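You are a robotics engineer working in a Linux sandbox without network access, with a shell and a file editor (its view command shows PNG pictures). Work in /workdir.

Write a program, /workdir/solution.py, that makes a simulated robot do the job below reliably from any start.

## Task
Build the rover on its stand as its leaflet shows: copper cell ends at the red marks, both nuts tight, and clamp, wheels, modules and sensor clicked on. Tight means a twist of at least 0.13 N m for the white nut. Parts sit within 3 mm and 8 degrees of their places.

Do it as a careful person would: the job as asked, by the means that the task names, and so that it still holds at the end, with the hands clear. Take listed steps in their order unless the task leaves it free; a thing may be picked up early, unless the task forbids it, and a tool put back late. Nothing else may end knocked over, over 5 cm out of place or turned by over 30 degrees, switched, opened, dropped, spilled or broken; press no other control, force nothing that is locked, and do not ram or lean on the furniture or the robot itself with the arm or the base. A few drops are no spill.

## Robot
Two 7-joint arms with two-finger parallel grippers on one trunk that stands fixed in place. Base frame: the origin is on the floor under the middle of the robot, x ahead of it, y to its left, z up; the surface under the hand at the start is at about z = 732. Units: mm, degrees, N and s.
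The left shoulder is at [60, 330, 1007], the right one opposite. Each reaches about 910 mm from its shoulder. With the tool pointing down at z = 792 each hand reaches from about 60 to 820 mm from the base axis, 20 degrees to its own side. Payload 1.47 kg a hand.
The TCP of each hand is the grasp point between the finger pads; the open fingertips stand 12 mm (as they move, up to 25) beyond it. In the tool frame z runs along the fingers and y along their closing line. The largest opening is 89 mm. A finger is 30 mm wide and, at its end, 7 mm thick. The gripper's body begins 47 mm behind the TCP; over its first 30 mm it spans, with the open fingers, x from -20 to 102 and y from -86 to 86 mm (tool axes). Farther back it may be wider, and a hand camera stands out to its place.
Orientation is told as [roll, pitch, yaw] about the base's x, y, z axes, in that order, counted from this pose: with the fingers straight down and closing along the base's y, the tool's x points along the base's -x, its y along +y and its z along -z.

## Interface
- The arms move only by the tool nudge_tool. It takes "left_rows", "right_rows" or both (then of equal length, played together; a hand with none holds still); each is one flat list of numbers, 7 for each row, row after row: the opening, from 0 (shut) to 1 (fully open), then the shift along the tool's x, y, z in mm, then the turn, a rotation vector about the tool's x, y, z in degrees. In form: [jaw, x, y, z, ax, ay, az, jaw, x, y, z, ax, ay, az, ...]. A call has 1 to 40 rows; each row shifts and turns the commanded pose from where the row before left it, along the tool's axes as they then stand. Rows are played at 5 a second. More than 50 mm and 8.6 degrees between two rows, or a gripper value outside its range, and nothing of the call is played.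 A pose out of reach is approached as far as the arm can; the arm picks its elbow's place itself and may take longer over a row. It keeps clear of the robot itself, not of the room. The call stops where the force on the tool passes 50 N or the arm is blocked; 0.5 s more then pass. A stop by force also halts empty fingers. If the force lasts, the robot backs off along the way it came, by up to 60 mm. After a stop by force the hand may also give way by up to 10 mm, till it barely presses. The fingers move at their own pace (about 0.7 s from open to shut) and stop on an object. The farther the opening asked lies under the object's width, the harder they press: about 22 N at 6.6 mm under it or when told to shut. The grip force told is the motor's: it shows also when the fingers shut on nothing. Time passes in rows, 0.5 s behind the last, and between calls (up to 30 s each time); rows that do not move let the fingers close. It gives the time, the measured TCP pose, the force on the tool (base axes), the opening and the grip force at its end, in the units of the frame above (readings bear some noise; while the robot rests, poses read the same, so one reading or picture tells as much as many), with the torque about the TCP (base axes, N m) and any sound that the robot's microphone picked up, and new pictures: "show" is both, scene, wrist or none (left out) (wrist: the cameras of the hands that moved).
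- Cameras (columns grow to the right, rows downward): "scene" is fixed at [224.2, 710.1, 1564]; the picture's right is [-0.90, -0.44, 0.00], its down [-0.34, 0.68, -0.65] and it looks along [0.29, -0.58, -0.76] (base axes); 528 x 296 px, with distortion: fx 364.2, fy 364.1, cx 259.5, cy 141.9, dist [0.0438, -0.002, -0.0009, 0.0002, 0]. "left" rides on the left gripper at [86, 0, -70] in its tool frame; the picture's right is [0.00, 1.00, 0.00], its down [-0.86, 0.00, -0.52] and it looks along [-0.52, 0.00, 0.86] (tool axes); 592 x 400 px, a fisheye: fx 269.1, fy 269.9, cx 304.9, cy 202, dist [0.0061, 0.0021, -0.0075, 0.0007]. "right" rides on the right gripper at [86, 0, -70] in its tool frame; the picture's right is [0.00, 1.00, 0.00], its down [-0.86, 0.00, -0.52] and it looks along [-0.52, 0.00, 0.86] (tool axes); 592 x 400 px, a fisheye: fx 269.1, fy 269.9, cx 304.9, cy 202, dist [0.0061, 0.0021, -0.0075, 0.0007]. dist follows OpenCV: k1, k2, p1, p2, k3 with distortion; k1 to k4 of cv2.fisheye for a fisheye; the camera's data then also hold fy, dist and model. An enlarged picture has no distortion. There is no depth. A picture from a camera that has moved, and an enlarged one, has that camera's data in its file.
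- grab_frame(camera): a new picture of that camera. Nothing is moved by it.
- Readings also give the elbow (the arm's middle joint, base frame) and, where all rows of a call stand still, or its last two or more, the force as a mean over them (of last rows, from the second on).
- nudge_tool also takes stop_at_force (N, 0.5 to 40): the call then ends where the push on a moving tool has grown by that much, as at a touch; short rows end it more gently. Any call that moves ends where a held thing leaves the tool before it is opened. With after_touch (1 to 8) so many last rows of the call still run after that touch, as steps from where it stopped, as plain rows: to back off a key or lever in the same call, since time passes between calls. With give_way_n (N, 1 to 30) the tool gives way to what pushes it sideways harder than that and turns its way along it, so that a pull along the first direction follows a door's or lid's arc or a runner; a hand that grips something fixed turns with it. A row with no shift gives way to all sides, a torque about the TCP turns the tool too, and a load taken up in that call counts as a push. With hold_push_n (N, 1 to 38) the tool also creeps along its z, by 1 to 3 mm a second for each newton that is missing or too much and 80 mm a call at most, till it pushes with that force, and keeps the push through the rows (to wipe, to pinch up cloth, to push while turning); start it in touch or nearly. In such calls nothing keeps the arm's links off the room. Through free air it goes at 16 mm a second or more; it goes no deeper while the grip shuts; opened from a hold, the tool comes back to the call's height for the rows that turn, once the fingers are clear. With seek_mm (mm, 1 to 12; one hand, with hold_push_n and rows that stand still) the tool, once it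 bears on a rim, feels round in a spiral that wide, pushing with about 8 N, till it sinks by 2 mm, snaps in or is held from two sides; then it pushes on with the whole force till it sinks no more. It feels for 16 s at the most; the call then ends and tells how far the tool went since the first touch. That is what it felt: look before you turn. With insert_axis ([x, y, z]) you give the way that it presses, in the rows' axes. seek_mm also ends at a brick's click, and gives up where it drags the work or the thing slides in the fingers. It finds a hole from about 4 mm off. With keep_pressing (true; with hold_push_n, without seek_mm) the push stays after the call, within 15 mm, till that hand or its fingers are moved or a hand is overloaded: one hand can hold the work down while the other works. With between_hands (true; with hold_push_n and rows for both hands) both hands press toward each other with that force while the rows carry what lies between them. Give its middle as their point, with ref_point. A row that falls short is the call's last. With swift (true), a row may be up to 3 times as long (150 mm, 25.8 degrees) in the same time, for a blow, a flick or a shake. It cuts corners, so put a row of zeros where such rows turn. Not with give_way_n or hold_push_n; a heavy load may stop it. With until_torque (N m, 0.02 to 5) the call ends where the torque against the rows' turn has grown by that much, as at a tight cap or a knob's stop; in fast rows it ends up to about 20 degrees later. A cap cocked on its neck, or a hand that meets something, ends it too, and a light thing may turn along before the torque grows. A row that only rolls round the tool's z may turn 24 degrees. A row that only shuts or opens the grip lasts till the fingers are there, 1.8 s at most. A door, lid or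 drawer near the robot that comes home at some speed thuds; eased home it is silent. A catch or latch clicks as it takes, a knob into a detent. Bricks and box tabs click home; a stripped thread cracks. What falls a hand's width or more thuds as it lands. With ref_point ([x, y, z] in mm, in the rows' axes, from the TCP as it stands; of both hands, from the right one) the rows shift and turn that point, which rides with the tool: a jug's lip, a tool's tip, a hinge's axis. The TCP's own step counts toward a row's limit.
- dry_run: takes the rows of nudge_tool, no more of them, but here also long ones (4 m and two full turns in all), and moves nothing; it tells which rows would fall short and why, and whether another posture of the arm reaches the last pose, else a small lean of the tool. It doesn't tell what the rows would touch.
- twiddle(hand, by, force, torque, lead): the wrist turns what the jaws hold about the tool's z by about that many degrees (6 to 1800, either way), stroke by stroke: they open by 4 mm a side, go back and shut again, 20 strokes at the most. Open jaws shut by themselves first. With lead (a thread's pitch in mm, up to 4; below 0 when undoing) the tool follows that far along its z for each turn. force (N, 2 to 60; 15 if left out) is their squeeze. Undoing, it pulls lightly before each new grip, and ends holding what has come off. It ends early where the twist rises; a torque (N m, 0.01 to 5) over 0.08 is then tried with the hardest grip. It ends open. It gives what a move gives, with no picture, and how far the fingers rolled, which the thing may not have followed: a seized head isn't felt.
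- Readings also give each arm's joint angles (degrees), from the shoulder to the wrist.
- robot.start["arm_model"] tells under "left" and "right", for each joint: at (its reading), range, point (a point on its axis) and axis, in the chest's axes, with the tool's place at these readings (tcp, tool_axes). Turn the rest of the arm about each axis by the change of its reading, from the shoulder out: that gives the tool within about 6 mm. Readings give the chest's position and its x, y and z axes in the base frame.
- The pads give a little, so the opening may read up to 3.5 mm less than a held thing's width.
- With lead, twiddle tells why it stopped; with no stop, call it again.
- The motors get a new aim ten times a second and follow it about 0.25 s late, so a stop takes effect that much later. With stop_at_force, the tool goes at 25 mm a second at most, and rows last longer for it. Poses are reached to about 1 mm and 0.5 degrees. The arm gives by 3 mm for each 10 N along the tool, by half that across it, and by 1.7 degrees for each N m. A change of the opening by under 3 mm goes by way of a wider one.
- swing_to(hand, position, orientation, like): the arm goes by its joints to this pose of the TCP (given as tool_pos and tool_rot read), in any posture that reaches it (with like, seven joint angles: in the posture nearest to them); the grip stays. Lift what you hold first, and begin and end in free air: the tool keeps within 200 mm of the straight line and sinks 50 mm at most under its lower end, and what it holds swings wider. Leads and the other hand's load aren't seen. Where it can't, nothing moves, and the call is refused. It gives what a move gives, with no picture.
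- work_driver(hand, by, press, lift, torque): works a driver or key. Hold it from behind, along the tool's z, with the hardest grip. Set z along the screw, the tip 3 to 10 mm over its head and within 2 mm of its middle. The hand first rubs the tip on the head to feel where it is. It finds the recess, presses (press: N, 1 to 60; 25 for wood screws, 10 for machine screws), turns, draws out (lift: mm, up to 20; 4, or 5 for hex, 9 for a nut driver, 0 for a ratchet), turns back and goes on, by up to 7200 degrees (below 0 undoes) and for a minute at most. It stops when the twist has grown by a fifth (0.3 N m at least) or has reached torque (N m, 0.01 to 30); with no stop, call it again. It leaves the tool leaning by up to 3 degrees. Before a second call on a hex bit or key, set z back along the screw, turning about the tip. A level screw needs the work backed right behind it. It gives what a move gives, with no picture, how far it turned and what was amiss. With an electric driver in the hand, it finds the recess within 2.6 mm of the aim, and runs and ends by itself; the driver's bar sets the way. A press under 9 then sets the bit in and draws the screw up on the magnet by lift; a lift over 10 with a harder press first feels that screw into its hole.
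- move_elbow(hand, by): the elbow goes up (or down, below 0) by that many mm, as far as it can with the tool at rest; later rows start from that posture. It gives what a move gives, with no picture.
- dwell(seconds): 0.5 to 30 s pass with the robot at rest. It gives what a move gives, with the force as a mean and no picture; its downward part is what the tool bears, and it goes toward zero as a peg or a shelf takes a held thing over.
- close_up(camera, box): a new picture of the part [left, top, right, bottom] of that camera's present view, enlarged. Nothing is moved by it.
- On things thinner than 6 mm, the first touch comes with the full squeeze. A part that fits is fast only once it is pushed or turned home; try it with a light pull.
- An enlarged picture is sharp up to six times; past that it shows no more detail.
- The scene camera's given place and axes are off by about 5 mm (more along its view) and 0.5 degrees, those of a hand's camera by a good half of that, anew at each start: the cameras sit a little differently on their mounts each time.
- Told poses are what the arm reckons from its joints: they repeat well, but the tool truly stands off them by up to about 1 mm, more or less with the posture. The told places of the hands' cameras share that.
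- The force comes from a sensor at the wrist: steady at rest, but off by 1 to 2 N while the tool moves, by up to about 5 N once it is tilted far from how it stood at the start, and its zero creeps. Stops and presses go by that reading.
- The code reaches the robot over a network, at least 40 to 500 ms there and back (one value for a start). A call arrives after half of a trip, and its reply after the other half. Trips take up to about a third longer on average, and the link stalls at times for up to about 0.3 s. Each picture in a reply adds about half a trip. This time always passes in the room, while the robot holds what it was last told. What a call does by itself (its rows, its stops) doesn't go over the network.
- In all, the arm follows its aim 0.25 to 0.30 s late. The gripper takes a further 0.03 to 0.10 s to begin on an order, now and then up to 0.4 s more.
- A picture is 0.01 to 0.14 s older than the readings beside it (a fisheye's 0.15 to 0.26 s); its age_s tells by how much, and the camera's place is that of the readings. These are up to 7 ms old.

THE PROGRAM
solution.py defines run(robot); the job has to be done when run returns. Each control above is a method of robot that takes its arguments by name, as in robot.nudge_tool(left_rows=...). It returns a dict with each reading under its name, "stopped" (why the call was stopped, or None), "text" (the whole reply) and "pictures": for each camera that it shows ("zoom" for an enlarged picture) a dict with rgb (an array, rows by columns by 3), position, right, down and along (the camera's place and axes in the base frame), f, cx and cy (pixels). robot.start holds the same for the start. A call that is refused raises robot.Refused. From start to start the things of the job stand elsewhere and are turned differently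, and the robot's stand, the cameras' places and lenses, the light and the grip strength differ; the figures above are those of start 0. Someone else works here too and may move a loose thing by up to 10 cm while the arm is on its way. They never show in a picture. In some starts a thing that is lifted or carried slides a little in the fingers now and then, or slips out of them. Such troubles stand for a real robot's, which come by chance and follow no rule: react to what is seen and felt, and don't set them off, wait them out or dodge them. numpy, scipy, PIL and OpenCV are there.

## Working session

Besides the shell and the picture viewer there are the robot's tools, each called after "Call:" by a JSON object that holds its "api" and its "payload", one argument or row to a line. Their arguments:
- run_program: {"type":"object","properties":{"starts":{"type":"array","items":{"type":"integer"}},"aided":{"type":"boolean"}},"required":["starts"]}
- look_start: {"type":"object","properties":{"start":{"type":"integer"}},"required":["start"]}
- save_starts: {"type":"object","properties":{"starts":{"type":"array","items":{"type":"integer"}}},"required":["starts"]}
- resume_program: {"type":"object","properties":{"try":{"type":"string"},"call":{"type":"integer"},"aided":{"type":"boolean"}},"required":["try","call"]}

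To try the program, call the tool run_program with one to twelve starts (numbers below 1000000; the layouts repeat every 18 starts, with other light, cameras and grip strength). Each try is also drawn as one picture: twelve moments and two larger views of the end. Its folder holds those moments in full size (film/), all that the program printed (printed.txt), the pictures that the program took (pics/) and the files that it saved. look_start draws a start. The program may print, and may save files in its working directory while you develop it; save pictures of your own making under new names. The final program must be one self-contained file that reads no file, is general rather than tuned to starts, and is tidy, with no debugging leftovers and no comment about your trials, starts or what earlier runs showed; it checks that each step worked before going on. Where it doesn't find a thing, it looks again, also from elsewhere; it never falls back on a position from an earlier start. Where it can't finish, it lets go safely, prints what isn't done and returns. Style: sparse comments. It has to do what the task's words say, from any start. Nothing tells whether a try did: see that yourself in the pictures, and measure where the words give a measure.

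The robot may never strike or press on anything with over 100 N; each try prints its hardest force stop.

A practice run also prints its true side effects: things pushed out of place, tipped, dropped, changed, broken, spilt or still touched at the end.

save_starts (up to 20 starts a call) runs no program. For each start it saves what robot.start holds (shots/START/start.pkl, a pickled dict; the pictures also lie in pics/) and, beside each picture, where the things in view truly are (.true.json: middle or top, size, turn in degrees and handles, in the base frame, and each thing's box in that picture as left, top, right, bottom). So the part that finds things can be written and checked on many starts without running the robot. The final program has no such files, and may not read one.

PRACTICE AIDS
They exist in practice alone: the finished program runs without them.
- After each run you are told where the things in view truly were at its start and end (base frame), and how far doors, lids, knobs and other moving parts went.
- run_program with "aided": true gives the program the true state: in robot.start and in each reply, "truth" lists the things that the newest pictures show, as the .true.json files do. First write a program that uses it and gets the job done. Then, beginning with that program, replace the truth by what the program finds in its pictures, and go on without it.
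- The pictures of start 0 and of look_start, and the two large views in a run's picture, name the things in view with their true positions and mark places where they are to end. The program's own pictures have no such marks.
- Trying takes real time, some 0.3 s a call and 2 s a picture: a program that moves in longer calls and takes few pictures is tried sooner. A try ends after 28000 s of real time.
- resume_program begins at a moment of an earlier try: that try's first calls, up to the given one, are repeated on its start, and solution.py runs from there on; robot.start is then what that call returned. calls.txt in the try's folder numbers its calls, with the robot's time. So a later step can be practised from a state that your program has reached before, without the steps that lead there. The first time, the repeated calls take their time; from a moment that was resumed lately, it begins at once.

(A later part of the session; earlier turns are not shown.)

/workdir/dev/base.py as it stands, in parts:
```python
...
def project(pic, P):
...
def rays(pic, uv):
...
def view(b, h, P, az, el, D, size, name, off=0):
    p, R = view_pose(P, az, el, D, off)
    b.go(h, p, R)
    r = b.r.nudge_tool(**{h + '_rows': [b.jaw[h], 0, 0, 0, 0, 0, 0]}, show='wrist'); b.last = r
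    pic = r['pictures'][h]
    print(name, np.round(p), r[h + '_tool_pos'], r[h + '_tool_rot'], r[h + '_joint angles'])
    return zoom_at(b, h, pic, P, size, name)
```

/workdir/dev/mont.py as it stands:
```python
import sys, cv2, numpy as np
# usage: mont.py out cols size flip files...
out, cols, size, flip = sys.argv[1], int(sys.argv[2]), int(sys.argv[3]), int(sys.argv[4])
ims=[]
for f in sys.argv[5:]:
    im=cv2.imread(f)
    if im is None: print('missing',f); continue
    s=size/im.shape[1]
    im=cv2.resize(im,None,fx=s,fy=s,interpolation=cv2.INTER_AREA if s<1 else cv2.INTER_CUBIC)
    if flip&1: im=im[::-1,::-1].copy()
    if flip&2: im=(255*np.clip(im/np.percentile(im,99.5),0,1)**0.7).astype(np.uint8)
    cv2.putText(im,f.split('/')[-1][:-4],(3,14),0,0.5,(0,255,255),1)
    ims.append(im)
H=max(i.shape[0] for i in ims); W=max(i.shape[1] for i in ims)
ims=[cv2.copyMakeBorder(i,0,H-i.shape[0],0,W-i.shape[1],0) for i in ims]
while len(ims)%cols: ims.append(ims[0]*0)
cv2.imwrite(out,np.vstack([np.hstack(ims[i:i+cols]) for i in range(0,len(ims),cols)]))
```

```bash
cd /workdir; ls runs; ls -la --time-style=full-iso runs/005_start0 | head -8;  cat runs/005_start0/printed.txt
```

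```text
002_start0
003_start0
004_start0
005_start0
005_start1
total 19408
drwxr-xr-x 4 agent agent    4096 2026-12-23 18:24:18.598393635 +0000 .
drwxr-xr-x 7 agent agent    4096 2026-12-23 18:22:59.618390304 +0000 ..
-rw-r--r-- 1 agent agent     712 1970-01-01 00:00:00.000000000 +0000 calls.txt
-rw-r--r-- 1 agent agent  711021 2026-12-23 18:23:27.713176322 +0000 f_side.pkl
-rw-r--r-- 1 agent agent  343575 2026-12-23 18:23:27.710391489 +0000 f_side.png
drwxr-xr-x 2 agent agent    4096 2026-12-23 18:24:18.590393635 +0000 film
-rw-r--r-- 1 agent agent 1000331 1970-01-01 00:00:00.000000000 +0000 film.png
a 1.1 [479.9, -100.3, 950.5] [0.1, 0.0, 0.1] 88.7 [-0.1, 0.2, 0.1]
dwell 2.2 [479.9, -100.3, 950.3] [0.0, 0.0, 0.0] 88.7 [0.0, -0.2, 0.3]
dwell 3.4 [479.9, -100.3, 950.3] [0.0, 0.0, 0.0] 88.7 [0.2, -0.2, 0.0]
dwell 4.6 [479.9, -100.3, 950.3] [0.0, 0.0, 0.0] 88.7 [0.2, -0.2, 0.2]
x 0 5.5 [479.9, -100.3, 950.3] [0.0, 0.0, 0.0] 88.7 [0.1, -0.3, 0.1]
x 0 6.4 [479.9, -100.3, 950.3] [0.0, 0.0, 0.0] 88.7 [0.0, -0.3, 0.1]
x 0.2 7.3 [479.9, -100.3, 950.3] [0.0, 0.0, 0.0] 88.7 [0.0, -0.4, 0.2]
x 0.2 8.2 [479.9, -100.3, 950.3] [0.0, 0.0, 0.0] 88.7 [-0.1, -0.3, 0.1]
x 0.2 9.2 [479.9, -100.3, 950.3] [0.0, 0.0, 0.0] 88.7 [-0.1, -0.4, 0.1]
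x -0.6 10.1 [479.9, -100.3, 950.3] [0.0, 0.0, 0.0] 88.7 [-0.1, -0.3, -0.1]
x 5 11.0 [474.9, -99.9, 950.1] [0.0, 0.0, 0.1] 88.7 [-0.1, -0.1, 0.2]
x -5 11.9 [479.9, -100.2, 950.1] [0.0, 0.0, 0.0] 88.7 [0.3, 0.1, 0.2]
x 30 12.8 [449.9, -100.6, 949.6] [0.0, -0.1, 0.0] 88.7 [0.0, -0.1, 0.1]
x -30 13.7 [479.8, -100.2, 950.4] [0.0, 0.0, 0.0] 88.7 [0.5, -0.1, 0.5]
time_s: 13.7
left_tool_pos: [408.0, 218.0, 1061.1]
left_tool_rot: [0.0, 0.0, 0.1]
left_force: [-0.3, 0.0, -0.2]
left_ft_torque: [0.0, -0.04, 0.0]
left_finger_gap: 88.7
left_grasp_force: 0.1
left_joint angles: [69.2, -30.7, -39.7, 122.4, -19.1, 82.6, -143.6]
left_elbow: [51.0, 449.1, 1280.0]
right_tool_pos: [479.8, -100.2, 950.4]
right_tool_rot: [0.0, 0.0, 0.0]
right_force: [0.5, -0.1, 0.5]
right_ft_torque: [0.02, 0.06, 0.0]
right_finger_gap: 88.7
right_grasp_force: 0.1
right_joint angles: [26.9, 2.7, 1.8, 116.6, -0.1, 60.7, -151.3]
right_elbow: [118.0, -299.2, 1297.0]
right joints allow a turn about the tool's z of: [320.0, -20.0]
chest position: [0.2, -0.1, 1007.0]
chest axes: [[1.0, 0.0, -0.0001], [0.0, 1.0, 0.0], [0.0001, 0.0, 1.0]]
dict_keys(['stopped', 'text', 'time_s', 'left_tool_pos', 'left_tool_rot', 'left_force', 'left_ft_torque', 'left_finger_gap', 'left_grasp_force', 'left_joint angles', 'left_elbow', 'right_tool_pos', 'right_tool_rot', 'right_force', 'right_ft_torque', 'right_finger_gap', 'right_grasp_force', 'right_joint angles', 'right_elbow', "right joints allow a turn about the tool's z of", 'chest position', 'chest axes', 'pictures'])
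{'stopped': None, 'text': 'right hand would fall short: row 1 (row 1: the arm is stretched; short by 262.0 mm and 0.0 degrees; no clear posture reaches the last pose from here)', 'right hand would fall short': 'row 1 (row 1: the arm is stretched; short by 262.0 mm and 0.0 degrees; no clear posture reaches the last pose from here)', 'pictures': {}}
{'stopped': None, 'text': 'every row is in reach', 'every row is in reach': '', 'pictures': {}}
time_s: 19.3
left_tool_pos: [480.0, 200.3, 950.3]
left_tool_rot: [-0.2, -58.0, -90.0]
left_force: [1.6, -0.4, -0.3]
left_ft_torque: [0.0, 0.13, -0.2]
left_finger_gap: 88.7
left_grasp_force: 0.2
left_joint angles: [88.0, -40.6, -87.5, 134.9, 23.4, 48.7, 75.1]
left_elbow: [105.9, 521.1, 1231.0]
right_tool_pos: [479.4, -100.3, 950.2]
right_tool_rot: [0.0, 0.0, 0.0]
right_force: [0.2, -0.2, 0.1]
right_ft_torque: [0.04, 0.02, 0.0]
right_finger_gap: 88.7
right_grasp_force: 0.1
right_joint angles: [27.0, 2.6, 1.8, 116.8, -0.1, 60.6, -151.3]
right_elbow: [118.0, -299.2, 1297.0]
chest position: [0.2, -0.1, 1007.0]
chest axes: [[1.0, 0.0, 0.0], [0.0, 1.0, 0.0], [0.0, 0.0, 1.0]]
jaw 21.8 [479.5, -100.3, 950.1] [0.0, 0.0, 0.0] 88.7 [0.2, -0.1, -0.1]
jaw 24.6 [479.5, -100.3, 950.1] [0.0, 0.0, 0.0] 0.0 [0.0, -0.1, 0.1]
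jaw 30.5 [479.6, -100.3, 950.2] [0.0, -0.1, -90.1] 88.7 [0.1, 0.0, 0.3]
jaw 33.4 [479.6, -100.3, 950.1] [0.0, -0.1, -90.1] 52.8 [0.3, 0.2, 0.2]
jaw 36.4 [479.6, -100.3, 950.2] [0.0, -0.1, -90.1] 22.0 [0.3, 0.2, 0.4]
jaw 39.1 [479.6, -100.3, 950.1] [0.0, -0.1, -90.1] 0.0 [0.2, 0.0, 0.2]
```

```bash
cd /workdir; R=runs/005_start0; ls -la --time-style=full-iso runs/005_start1/f_side.png; python3 dev/mont.py /tmp/a.png 4 440 3 $R/{side,side_z1,side_z0,front_all,front_100,front_60,front_25,front_0,own_100,own_60,own_25,own_0}.png
```

```text
-rw-r--r-- 1 agent agent 304557 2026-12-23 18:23:30.494391606 +0000 runs/005_start1/f_side.png
```

View /tmp/a.png

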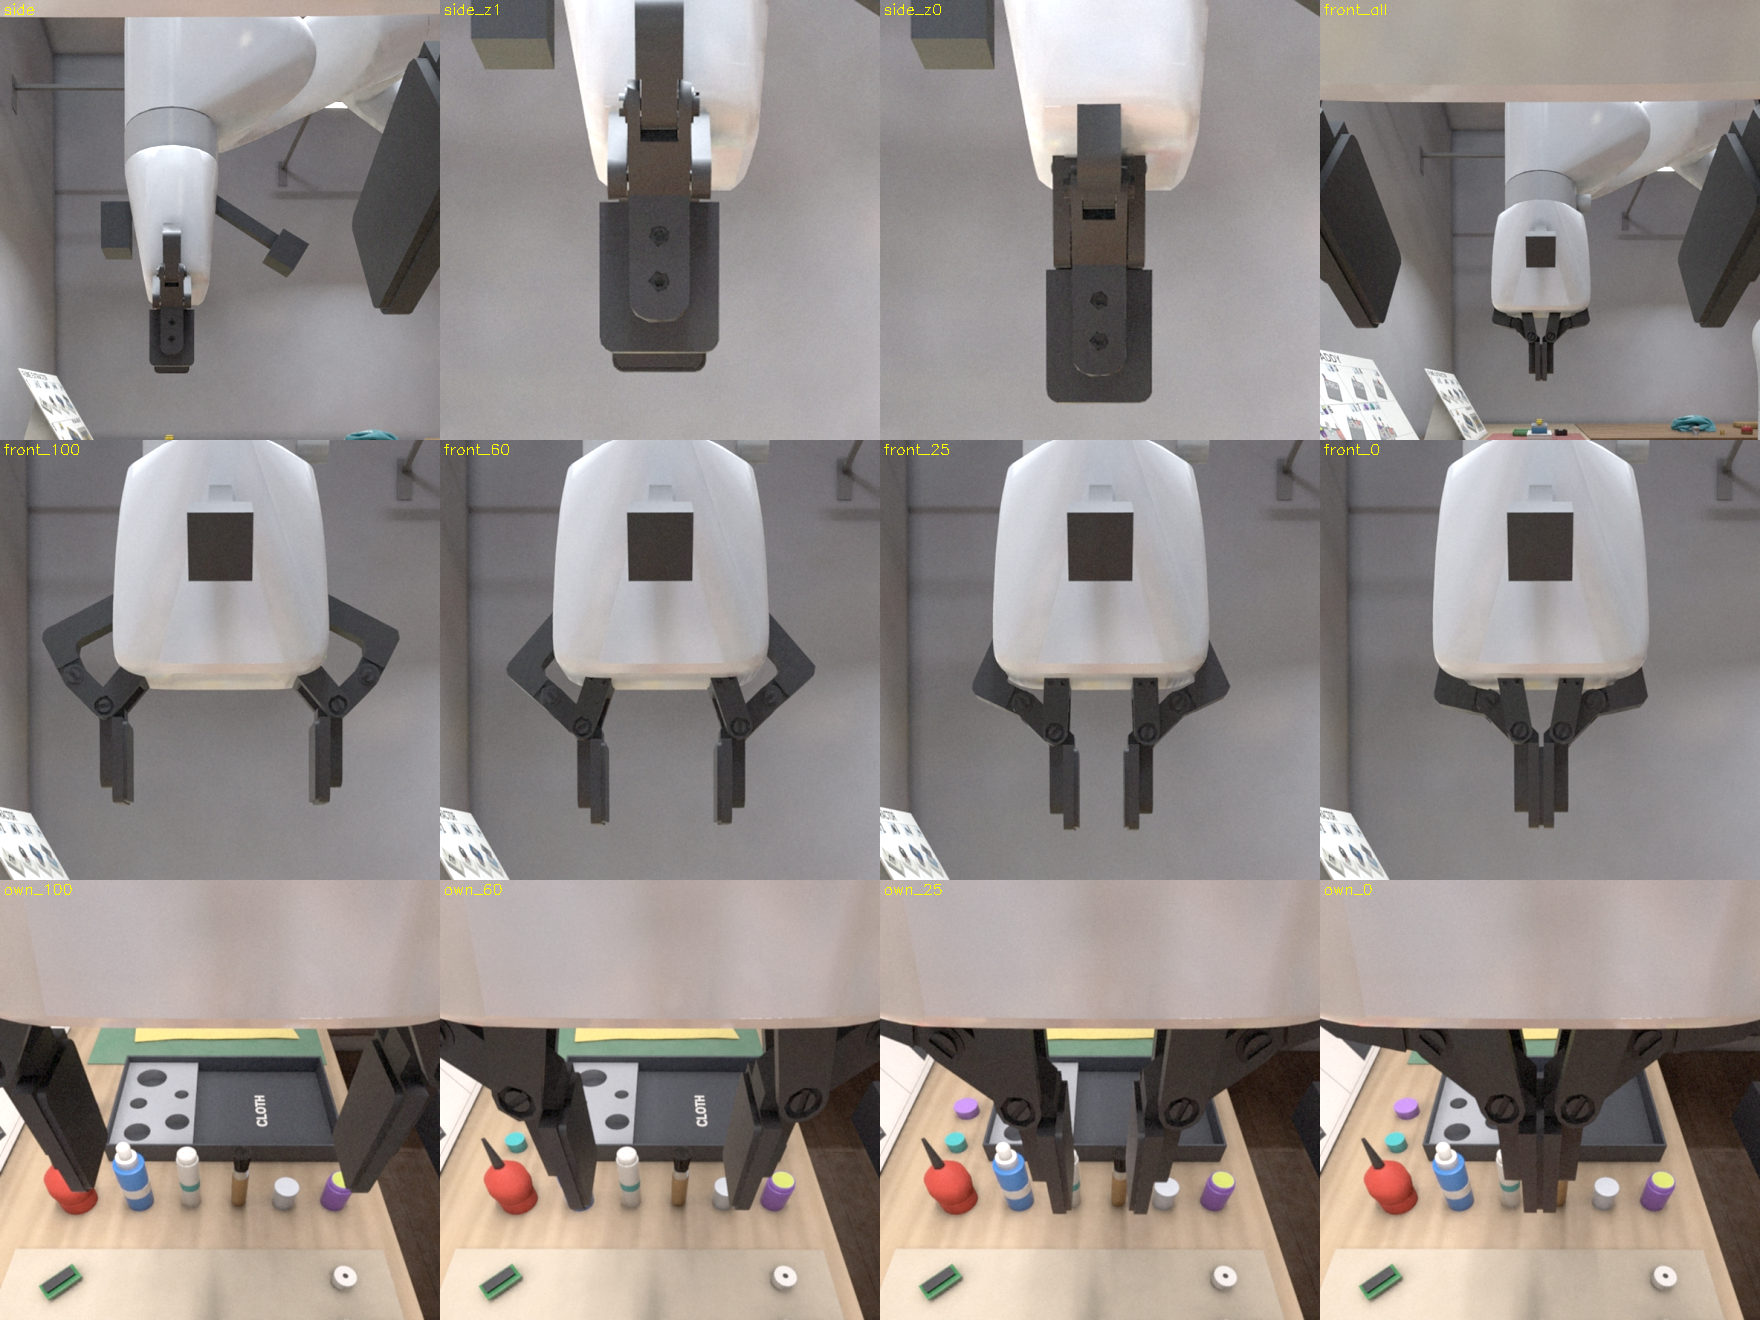

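```bash
cd /workdir; cat > dev/ortho.py <<'EOF'
exec(open('/workdir/dev/base.py').read())
def ortho(pic, O, ex, ey, xr, yr, s, grid=10):
    xs = np.arange(xr[0], xr[1], 1 / s); ys = np.arange(yr[0], yr[1], 1 / s)
    P = np.array(O, float) + xs[None, :, None] * np.array(ex) + ys[:, None, None] * np.array(ey)
    uv = project(pic, P).astype(np.float32)
    im = cv2.remap(np.ascontiguousarray(pic['rgb'][:, :, ::-1]), uv[..., 0], uv[..., 1], cv2.INTER_CUBIC)
    im = (255 * np.clip(im / np.percentile(im, 99.5), 0, 1) ** 0.65).astype(np.uint8)
    if grid:
        ov = im.copy()
        for x in range(int(np.ceil(xr[0] / grid) * grid), int(xr[1]), grid):
            u = int(round((x - xr[0]) * s)); cv2.line(ov, (u, 0), (u, im.shape[0]), (0, 255, 255), 1); cv2.putText(im, str(x), (u + 1, 10), 0, 0.33, (255, 0, 0), 1)
        for y in range(int(np.ceil(yr[0] / grid) * grid), int(yr[1]), grid):
            v = int(round((y - yr[0]) * s)); cv2.line(ov, (0, v), (im.shape[1], v), (0, 255, 255), 1); cv2.putText(im, str(y), (0, v - 1), 0, 0.33, (255, 0, 0), 1)
        im = cv2.addWeighted(im, 0.75, ov, 0.25, 0)
    return im
def L(f): return pickle.load(open(f, 'rb'))
EOF
python3 - <<'EOF'
exec(open('dev/ortho.py').read())
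R='runs/005_start0/'
O=[479.6,-100.3,950.1]
a=ortho(L(R+'side.pkl'),O,[-1,0,0],[0,0,-1],(-80,140),(-260,40),2.2,20)
b=ortho(L(R+'front_100.pkl'),O,[-1,0,0],[0,0,-1],(-100,100),(-160,40),3.3,10)
c=ortho(L(R+'front_25.pkl'),O,[-1,0,0],[0,0,-1],(-70,70),(-100,40),4.72,10)
H=min(x.shape[0] for x in (a,b,c))
cv2.imwrite('/tmp/a.png',np.hstack([a[:H],b[:H],c[:H]]))
for n in ('100','60','25','0'):
    im=ortho(L(R+f'front_{n}.pkl'),np.array(O)+[0,12,0],[-1,0,0],[0,0,-1],(-70,70),(0,40),10,0)
    g=im.max(2); m=g<0.75*np.median(g)
    rows=np.where(m.sum(1)>20)[0]; 
    r=rows.max()-25
    e=np.where(np.diff(m[r].astype(int)))[0]/10-70
    print(n,rows.max()/10,e)
EOF
```

```text
100 12.8 [-51.2 -41.1  43.2  43.4  44.6  51.9]
60 22.8 [-33.1 -24.4  26.7  33.9]
25 25.2 [-17.5 -10.   11.4  18.3]
0 24.2 [-5.7  6.4]
```

View /tmp/a.png

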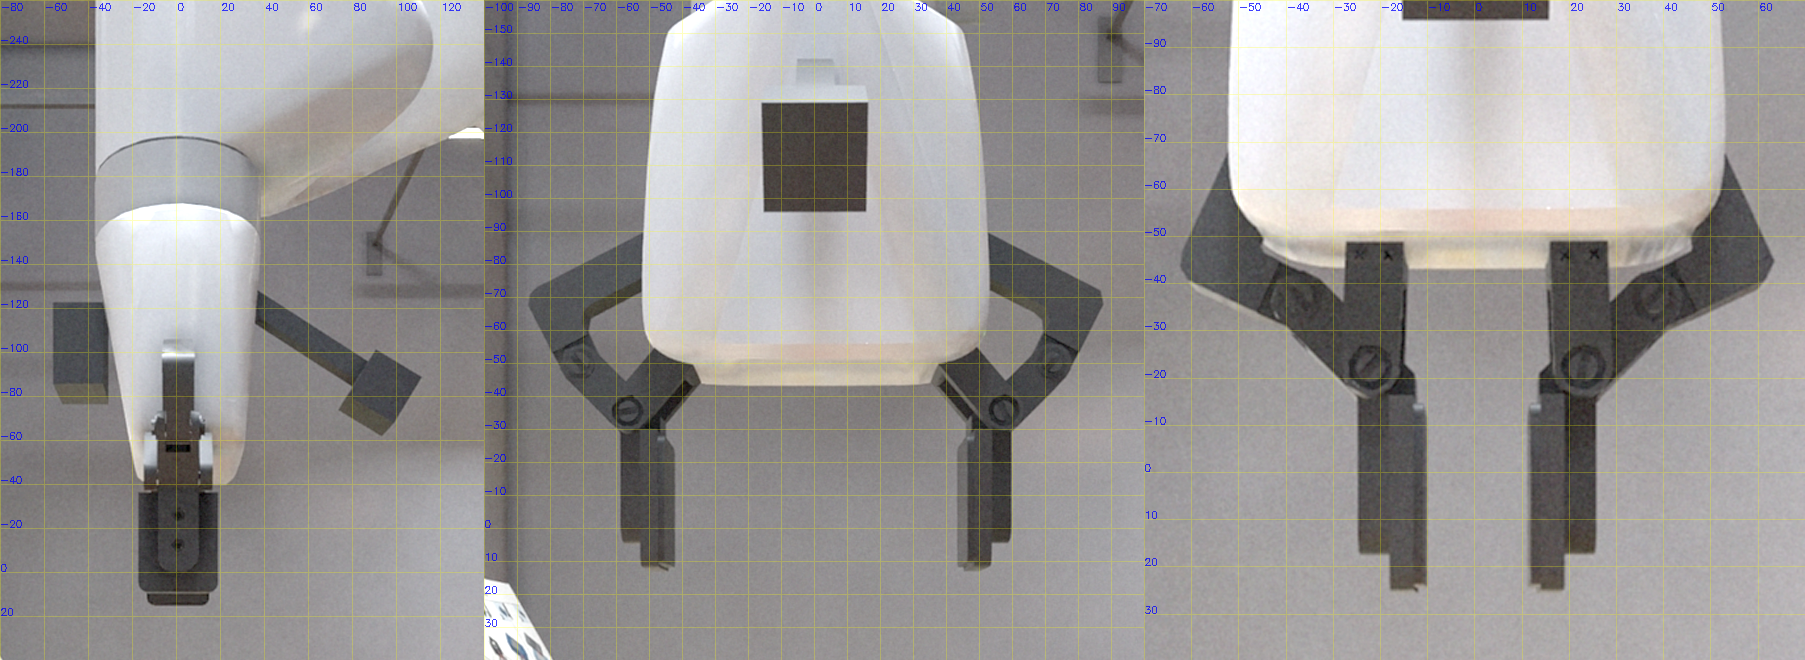

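```bash
cd /workdir
python3 - <<'EOF'
exec(open('dev/ortho.py').read())
R='runs/004_start0/'
def tri(obs):
    A=np.zeros((3,3));b=np.zeros(3)
    for n,u,v in obs:
        p=L(R+n+'.pkl'); d=rays(p,[591-u,591-v]); M=np.eye(3)-np.outer(d,d); A+=M; b+=M@p['position']
    return np.linalg.solve(A,b).round(1)
print('plate near front',tri([('ch_top',478,429),('ch_45',1079-592,390),('ch_18',1687-1184,358),('ch_top_front',433,519),('ch_front25',1047-592,452)]))
print('rear stud top',tri([('ch_top_rear',355,867-592),('ch_rear25',946-592,778-592),('ch_rear45',1514-1184,780-592)]))
print('front stud top',tri([('ch_top_front',370,273),('ch_front25',959-592,184)]))
print('peg top',tri([('ch_top_rear',237,867-592),('ch_rear25',832-592,791-592),('ch_rear45',1439-1184,842-592)]))
print('peg post corner',tri([('ch_top_rear',207,910-592),('ch_rear25',798-592,851-592),('ch_rear45',1442-1184,906-592)]))
print('wall post corner',tri([('ch_top_rear',374,951-592),('ch_rear25',968-592,856-592),('ch_rear45',1571-1184,844-592)]))
print('pocket corner top',tri([('ch_top_rear',409,1123-592),('ch_rear25',1017-592,1014-592),('ch_rear45',1684-1184,948-592)]))
print('holder pocket corner top',tri([('ch_top_front',314,446),('ch_front25',909-592,393)]))
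a=ortho(L(R+'ch_top.pkl'),[500,90,757],[0,-1,0],[-1,0,0],(-105,105),(-65,65),6,10)
cv2.imwrite('/tmp/a.png',a)
EOF
```

```text
plate near front [457.9  10.7 757.4]
rear stud top [502.  127.4 793.7]
front stud top [502.6  24.6 793.3]
peg top [501.9 151.1 790.6]
peg post corner [494.4 157.7 780.5]
wall post corner [487.3 123.6 782. ]
pocket corner top [457.5 116.6 764.3]
holder pocket corner top [471.1  35.6 762.2]
```

View /tmp/a.png

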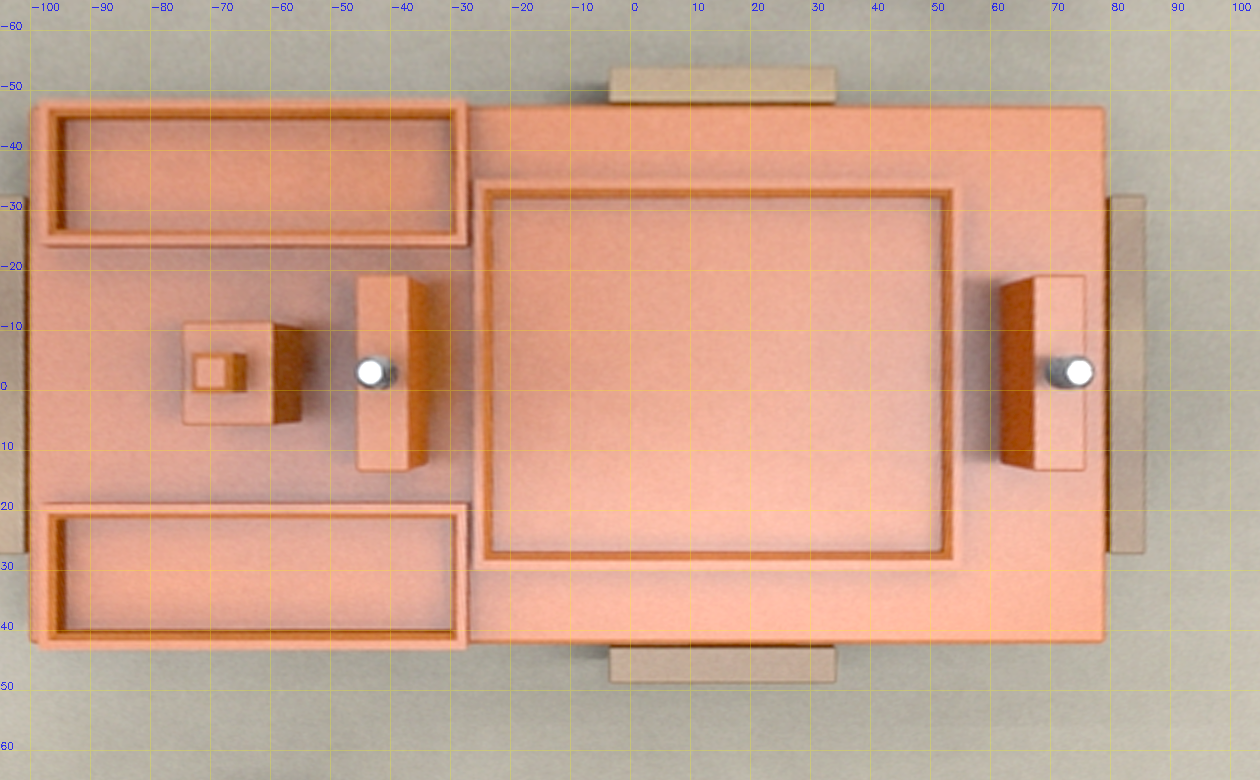

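```bash
mkdir -p /workdir/src && cd /workdir && cat > src/a_geom.py <<'EOF'
"""Builds the rover kit on its stand. Parts are found by fitting solid models to hand-camera pictures."""
import itertools

import cv2
import numpy as np
from scipy import ndimage
from scipy.spatial.transform import Rotation

# ---------------------------------------------------------------- geometry (mm, degrees)

X, Y, Z = np.eye(3)
DOWN = np.diag([-1.0, 1.0, -1.0])


def unit(v):
    return v / np.maximum(np.linalg.norm(v, axis=-1, keepdims=True), 1e-9)


def turn(vector):
    return Rotation.from_rotvec(vector, degrees=True).as_matrix()


def turn_of(matrix):
    return Rotation.from_matrix(matrix).as_rotvec(degrees=True)


def frame(position=(0, 0, 0), axes=None):
    T = np.eye(4)
    T[:3, 3] = position
    if axes is not None:
        T[:3, :3] = axes
    return T


def inverse(T):
    return frame(-T[:3, :3].T @ T[:3, 3], T[:3, :3].T)


def apply(T, points):
    return np.asarray(points, float) @ T[:3, :3].T + T[:3, 3]


def shifted(T, by):
    return frame(T[:3, 3] + by, T[:3, :3])


def turned(T, vector, about=None):
    about = T[:3, 3] if about is None else about
    R = turn(vector)
    return frame(about + R @ (T[:3, 3] - about), R @ T[:3, :3])


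def apart(A, B):
    return np.linalg.norm(A[:3, 3] - B[:3, 3]), np.linalg.norm(turn_of(A[:3, :3].T @ B[:3, :3]))


def heading(v):
    return np.degrees(np.arctan2(v[1], v[0]))


def hand_axes(yaw, lean=0.0):
    """Fingers down at lean 0; a positive lean raises the camera's side."""
    return turn(Z * yaw) @ turn(Y * lean) @ DOWN


class Shape:
    """Boxes and cylinders, with marks that only show as edges."""

    def __init__(self):
        self.boxes, self.rods, self.lines, self.rings = [], [], [], []

    def box(self, x, y, z, tint, edges=True):
        lo, hi = np.sort(np.array([x, y, z], float), axis=1).T
        self.boxes.append((lo, hi, tint))
        for k in range(3 * edges):
            for a, b in itertools.product((lo, hi), repeat=2):
                p, q = lo.copy(), hi.copy()
                p[k - 1] = q[k - 1] = a[k - 1]
                p[k - 2] = q[k - 2] = b[k - 2]
                self.lines.append((p, q))
        return self

    def rod(self, axis, centre, radius, length, tint):
        centre = np.array(centre, float)
        self.rods.append((axis, centre, radius, length / 2, tint))
        for side in (-0.5, 0.5):
            self.ring(axis, centre + np.eye(3)[axis] * side * length, radius)
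        return self

    def ring(self, axis, centre, radius):
        self.rings.append((axis, np.array(centre, float), radius))
        return self

    def outline(self, x, y, z):
        corners = np.array([(x[0], y[0], z), (x[1], y[0], z), (x[1], y[1], z), (x[0], y[1], z)], float)
        self.lines += [(corners[k - 1], corners[k]) for k in range(4)]
        return self

    def pocket(self, x, y, inner, wall, floor, top, bevel, tint):
        def span(grow):
            return (x - inner[0] / 2 - grow, x + inner[0] / 2 + grow), (y - inner[1] / 2 - grow, y + inner[1] / 2 + grow)

        (ox, oy), (ix, iy) = span(wall), span(bevel)
        for k in (0, 1):
            self.box((ox[k], ix[k]), oy, (floor, top), tint, False).box(ox, (oy[k], iy[k]), (floor, top), tint, False)
        self.lines += [(np.array([a, b, floor]), np.array([a, b, top])) for a in ox for b in oy]
        return self.outline(ox, oy, floor).outline(ox, oy, top).outline(ix, iy, top)

    def bounds(self):
        half = [np.where(np.arange(3) == axis, h, r) for axis, _, r, h, _ in self.rods]
        return ([(lo, hi) for lo, hi, _ in self.boxes]
                + [(rod[1] - h, rod[1] + h) for rod, h in zip(self.rods, half)])

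    def extent(self):
        lo, hi = zip(*self.bounds())
        return np.min(lo, 0), np.max(hi, 0)

    def edge_points(self, eye, step):
        lines = list(self.lines)
        for axis, centre, radius, half, _ in self.rods:
            along = np.eye(3)[axis]
            out = (eye - centre) * (1 - along)
            cos = min(radius / max(np.linalg.norm(out), 1e-6), 1.0)
            for side in (-1, 1):
                p = centre + radius * (unit(out) * cos + side * np.cross(along, unit(out)) * np.sqrt(1 - cos ** 2))
                lines.append((p - half * along, p + half * along))
        points, tangents = [], []
        for p, q in lines:
            n = int(np.linalg.norm(q - p) / step + 0.37)
            points.append(p + (np.arange(n)[:, None] + 0.5) / max(n, 1) * (q - p))
            tangents.append(np.tile(unit(q - p), (n, 1)))
        for axis, centre, radius in self.rings:
            a = np.linspace(0, 2 * np.pi, max(16, int(6.3 * radius / step + 0.37)), endpoint=False)[:, None]
            u, v = np.eye(3)[axis - 2], np.eye(3)[axis - 1]
            points.append(centre + radius * (np.cos(a) * u + np.sin(a) * v))
            tangents.append(np.cos(a) * v - np.sin(a) * u)
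        return np.vstack(points), np.vstack(tangents)

    def cast(self, eye, points, grow=0.0):
        """Where the lines from eye to points first meet the shape (1 = at the point), and its tint there."""
        d = points - eye
        d = np.where(np.abs(d) < 1e-9, 1e-9, d)
        first, tints = np.full(len(d), np.inf), np.full(len(d), -1)

        def meet(enter, leave, tint):
            hit = (enter < leave) & (enter > 0) & (enter < first)
            first[hit], tints[hit] = enter[hit], tint

        for lo, hi, tint in self.boxes:
            a, b = (lo - grow - eye) / d, (hi + grow - eye) / d
            meet(np.minimum(a, b).max(1), np.maximum(a, b).min(1), tint)
        for axis, centre, radius, half, tint in self.rods:
            across = np.arange(3) != axis
            o, e = (eye - centre)[across], d[:, across]
            ee = (e ** 2).sum(1)
            mid = -(e @ o) / ee
            reach = np.sqrt(np.maximum(mid ** 2 - (o @ o - (radius + grow) ** 2) / ee, 0))
            a, b = ((centre[axis] + s * (half + grow) - eye[axis]) / d[:, axis] for s in (-1, 1))
            meet(np.maximum(mid - reach, np.minimum(a, b)), np.minimum(mid + reach, np.maximum(a, b)), tint)
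        return first, tints


def both(half):
    return -half, half
EOF
cat > src/c_edge.py <<'EOF'


def visible_edges(shape, pose, view, step, others=()):
    """Edge points of a shape that a view shows, with their directions and the normals of their sight planes."""
    eye = apply(inverse(pose), view.eye)
    local, tangents = shape.edge_points(eye, step)
    points, tangents = apply(pose, local), tangents @ pose[:3, :3].T
    normals = np.cross(tangents, unit(points - view.eye))
    keep = view.shows(points) & (np.linalg.norm(normals, axis=1) > 0.3)
    keep[keep] = shape.cast(eye, local[keep], -0.04)[0] > 1
    keep[keep] = ~view.hides(points[keep], others)
    return points[keep], tangents[keep], unit(normals[keep])


def edge_profiles(view, points, tangents, normals, width):
    pixel = view.pixel_size(points)
    step = max(0.6 * pixel, width / 30)
    offsets = np.arange(-int(width / step) - 3, int(width / step) + 4) * step
    colours = np.mean([view.sample((points + tangents * s * pixel)[:, None] + offsets[:, None] * normals[:, None])
                       for s in (-3, -1.5, 0, 1.5, 3)], axis=0)
    slope = ndimage.gaussian_filter1d(colours, 1.1, axis=1, order=1, mode="nearest")
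    return offsets, np.linalg.norm(slope, axis=2) / (colours.mean(2) + 0.25)


def nearest_edges(offsets, strength, spread):
    """For each profile the offset of its likeliest edge, and how far to trust it."""
    a, b, c = strength[:, :-2], strength[:, 1:-1], strength[:, 2:]
    at = offsets[1:-1] + (offsets[1] - offsets[0]) * np.clip((a - c) / np.minimum(2 * (a - 2 * b + c), -1e-9), -0.5, 0.5)
    trust = np.where((b > a) & (b >= c), b ** 2 / (b ** 2 + 0.05 ** 2), 0) * np.exp(-0.5 * (at / spread) ** 2)
    best = (np.arange(len(b)), (trust * b ** 0.3).argmax(1))
    return at[best], trust[best]
EOF
cat > src/b_view.py <<'EOF'


class View:
    """A picture with its camera's pose (columns: right, down, along) and the fingers that cover part of it."""

    def __init__(self, picture, camera, covers=()):
        self.lens = {k: v for k, v in picture.items() if k != "rgb"}
        self.image = picture["rgb"].astype(np.float32)
        self.image /= max(np.percentile(self.image, 70), 20.0)
        self.camera, self.covers = camera, list(covers)

    @property
    def eye(self):
        return self.camera[:3, 3]

    def project(self, points):
        lens = self.lens
        x, y, z = np.moveaxis((points - self.eye) @ self.camera[:3, :3], -1, 0)
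        if lens.get("model") == "fisheye":
            r = np.maximum(np.hypot(x, y), 1e-9)
            t = np.arctan2(r, z)
            scale = t * np.polyval([*lens["dist"][::-1], 1], t * t) / r
        else:
            scale = 1 / np.maximum(z, 1e-3)
        return np.stack([lens["cx"] + lens["f"] * x * scale, lens["cy"] + lens.get("fy", lens["f"]) * y * scale], -1)

    def shows(self, points, margin=6):
        u, v = np.moveaxis(self.project(points), -1, 0)
        rows, columns = self.image.shape[:2]
        inside = (u > margin) & (v > margin) & (u < columns - margin) & (v < rows - margin)
        return inside & (unit(points - self.eye) @ self.camera[:3, 2] > 0.52)

    def hides(self, points, others=()):
        hidden = np.zeros(len(points), bool)
        for shapes, grow in ((self.covers, 0.8), (others, -0.05)):
            for shape, pose in shapes:
                back = inverse(pose)
                hidden |= shape.cast(apply(back, self.eye), apply(back, points), grow)[0] < 1
        return hidden

    def pixel_size(self, points):
        return np.median(np.linalg.norm(points - self.eye, axis=-1)) / self.lens["f"]

    def sample(self, points):
        uv = self.project(points).astype(np.float32)
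        return cv2.remap(self.image, uv[..., 0], uv[..., 1], cv2.INTER_LINEAR, borderMode=cv2.BORDER_REPLICATE)


def told_camera(picture):
    axes = Rotation.from_matrix(np.column_stack([picture[k] for k in ("right", "down", "along")])).as_matrix()
    return frame(picture["position"], axes)
EOF
cat > dev/dims.py <<'EOF'
import pickle, sys
for f in ('a_geom','b_view','c_edge'): exec(open(f'/workdir/src/{f}.py').read())
def L(f): return pickle.load(open(f,'rb'))
def draw(view, items, name=None, step=0.7):
    im=(255*np.clip(view.image/np.percentile(view.image,99.5),0,1)**0.7).astype(np.uint8)[:,:,::-1].copy()
    for k,(s,T) in enumerate(items):
        p,t,n=visible_edges(s,T,view,step,[it for j,it in enumerate(items) if j!=k])
        for u,v in view.project(p): cv2.circle(im,(int(round(u*16)),int(round(v*16))),8,(0,255,0),-1,cv2.LINE_AA,4)
    if name: cv2.imwrite(name,im)
    return im
def fitdims(make, d, pics, pose, mount, fixed=(), free_mount=False, spreads=(1.5,1.2,1,.8,.6,.5,.4,.3,.25,.2,.2,.2), slack=0.3, pose_sig=(5,5,5,.3,.3,5), quiet=False):
    d=dict(d); keys=[k for k in d if k not in fixed]; views=[View(p,None) for p in pics]; nv=len(pics)
    per=[np.zeros(6) for _ in pics]; nd=len(keys); d0=dict(d); tot=np.zeros(6)
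    for sp in spreads:
        N=nd+12+6*nv; H=np.zeros((N,N)); g=np.zeros(N); stats=[]
        s=make(**d); sd=[make(**{**d,k:d[k]+1e-5}) for k in keys]
        for i,(v,p) in enumerate(zip(views,pics)):
            c=told_camera(p)@mount; v.camera=turned(shifted(c,per[i][:3]),per[i][3:])
            eye=apply(inverse(pose),v.eye); loc,tan=s.edge_points(eye,0.61)
            P=apply(pose,loc); T=tan@pose[:3,:3].T; M=np.cross(T,unit(P-v.eye))
            k=v.shows(P)&(np.linalg.norm(M,axis=1)>.3)&(s.cast(eye,loc,-.04)[0]>1)
            P,T,M=P[k],T[k],unit(M[k])
            r,w=nearest_edges(*edge_profiles(v,P,T,M,2.5*sp+.3),sp)
            J=np.zeros((len(P),N))
            for j,x in enumerate(sd):
                J[:,j]=(((x.edge_points(eye,0.61)[0]-loc)[k]@pose[:3,:3].T)*M).sum(1)/1e-5
            J[:,nd:nd+3]=M; J[:,nd+3:nd+6]=np.cross(P-pose[:3,3],M)*np.pi/180
            Jc=-np.hstack([M,np.cross(P-v.eye,M)*np.pi/180])
            J[:,nd+6:nd+9]=Jc[:,:3]@v.camera[:3,:3]; J[:,nd+9:nd+12]=Jc[:,3:]@v.camera[:3,:3]
            J[:,nd+12+6*i:nd+18+6*i]=Jc
            W=w/0.5**2; H+=J.T@(J*W[:,None]); g+=J.T@(W*r); stats.append((w.mean(),np.sqrt((w*r*r).sum()/w.sum())))
        sig=np.r_[[2.]*nd,pose_sig,([3]*3+[.4]*3) if free_mount else [1e-4]*6,([slack]*3+[slack/6]*3)*nv]
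        cur=np.r_[[d[k]-d0[k] for k in keys],tot,np.zeros(6),np.concatenate(per)]
        x=np.linalg.solve(H+np.diag(sig**-2.),g-cur/sig**2)
        for j,k in enumerate(keys): d[k]+=x[j]
        tot+=x[nd:nd+6]
        pose=turned(shifted(pose,x[nd:nd+3]),x[nd+3:nd+6]); mount=mount@frame(x[nd+6:nd+9],turn(x[nd+9:nd+12]))
        for i in range(nv): per[i]+=x[nd+12+6*i:nd+18+6*i]
    if not quiet:
        print({k:round(float(v),2) for k,v in d.items()})
        print('pose',pose[:3,3].round(2),turn_of(pose[:3,:3]).round(2),'mount',mount[:3,3].round(2),turn_of(mount[:3,:3]).round(2))
        print('stats',np.round(stats,2).tolist()); print('per',np.round([p[:3] for p in per],2).tolist())
    return d,pose,mount,views
EOF
cat > dev/d1.py <<'EOF'
exec(open('/workdir/dev/dims.py').read())
R='runs/004_start0/'
def chassis(L_,W_,T_,mx,my,ml,mw,mh,wall,bev,hx,hl,hw,hh,px,pl,pw,ph,peg,pegh,s0,s1,wl,ww,wh,sr,sh):
    s=Shape().box(both(L_/2),both(W_/2),(-T_,0),0)
    for k in (-1,1): s.pocket(mx,k*my,(ml,mw),wall,0,mh,bev,0)
    s.pocket(hx,0,(hl,hw),wall,0,hh,bev,0)
    s.box((px-pl/2,px+pl/2),both(pw/2),(0,ph),0).box((px-peg/2,px+peg/2),both(peg/2),(ph,pegh),0)
    for x in (s0,s1):
        s.box((x-wl/2,x+wl/2),both(ww/2),(0,wh),0).rod(2,(x,0,(wh+sh)/2),sr,sh-wh,0)
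    return s
d=dict(L_=180,W_=90,T_=3.5,mx=-51,my=33,ml=64.6,mw=19.6,mh=6,wall=2.5,bev=1.2,hx=25,hl=74.6,hw=58.6,hh=4,px=-51,pl=14,pw=15,ph=22.5,peg=6,pegh=31.5,s0=-27,s1=76,wl=8,ww=30,wh=24,sr=2.5,sh=34.5)
pics=[L(R+f'ch_{n}.pkl') for n in 'top top_rear top_front 45 18 rear25 front25 rear45 rear90'.split()]
d,pose,mount,views=fitdims(chassis,d,pics,frame((502.5,100.6,758),turn(Z*-90)),np.eye(4),fixed=('bev',),free_mount=True)
d,pose,mount,views=fitdims(chassis,d,pics,pose,mount,fixed=(),free_mount=True,spreads=(.4,.3,.3,.2,.2,.2))
pickle.dump(mount,open('dev/mountL0.pkl','wb'))
cv2.imwrite('/tmp/a.png',np.hstack([draw(views[i],[(chassis(**d),pose)])[::-1,::-1] for i in (1,5,7)]))
EOF
time python3 dev/d1.py
```

```text
{'L_': 179.36, 'W_': 89.3, 'T_': 3.44, 'mx': -50.93, 'my': 32.89, 'ml': 67.24, 'mw': 21.31, 'mh': 6.45, 'wall': 1.19, 'bev': 1.2, 'hx': 24.08, 'hl': 76.48, 'hw': 58.77, 'hh': 2.42, 'px': -50.93, 'pl': 13.78, 'pw': 15.33, 'ph': 22.25, 'peg': 5.92, 'pegh': 31.29, 's0': -27.02, 's1': 75.76, 'wl': 7.8, 'ww': 29.54, 'wh': 24.09, 'sr': 1.46, 'sh': 34.76}
pose [500.89 100.28 756.84] [  0.22  -0.1  -90.06] mount [-0.6  -2.51 -0.61] [-0.2   0.1   0.14]
stats [[0.68, 0.1], [0.77, 0.1], [0.84, 0.08], [0.54, 0.14], [0.52, 0.14], [0.59, 0.12], [0.59, 0.11], [0.59, 0.12], [0.57, 0.1]]
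per [[-0.2, -0.08, 0.39], [0.12, -0.21, -0.0], [-0.1, -0.21, -0.71], [0.13, 0.11, -0.37], [-0.15, -0.06, 0.4], [0.11, 0.07, -0.03], [-0.03, 0.19, -0.31], [0.01, -0.02, 0.09], [0.12, 0.2, 0.55]]
{'L_': 179.42, 'W_': 89.44, 'T_': 3.22, 'mx': -50.96, 'my': 32.89, 'ml': 67.24, 'mw': 21.27, 'mh': 6.58, 'wall': 1.21, 'bev': 1.22, 'hx': 23.98, 'hl': 76.53, 'hw': 58.78, 'hh': 2.47, 'px': -50.92, 'pl': 13.74, 'pw': 15.41, 'ph': 22.29, 'peg': 5.91, 'pegh': 31.39, 's0': -27.01, 's1': 75.79, 'wl': 7.82, 'ww': 29.54, 'wh': 24.17, 'sr': 1.39, 'sh': 35.51}
pose [500.74 100.09 756.46] [ 1.800e-01 -8.000e-02 -9.013e+01] mount [-0.51 -2.43 -0.46] [-0.12  0.02  0.17]
stats [[0.71, 0.1], [0.76, 0.1], [0.86, 0.07], [0.54, 0.13], [0.53, 0.14], [0.62, 0.11], [0.64, 0.09], [0.59, 0.12], [0.58, 0.1]]
per [[-0.14, -0.13, 0.19], [0.16, -0.3, 0.06], [-0.13, -0.14, -0.67], [-0.09, 0.19, -0.33], [-0.29, 0.05, 0.42], [0.1, 0.01, -0.2], [0.26, 0.15, -0.24], [0.03, -0.07, 0.18], [0.11, 0.24, 0.6]]
real	0m15.836s
user	0m30.251s
sys	0m0.263s
```

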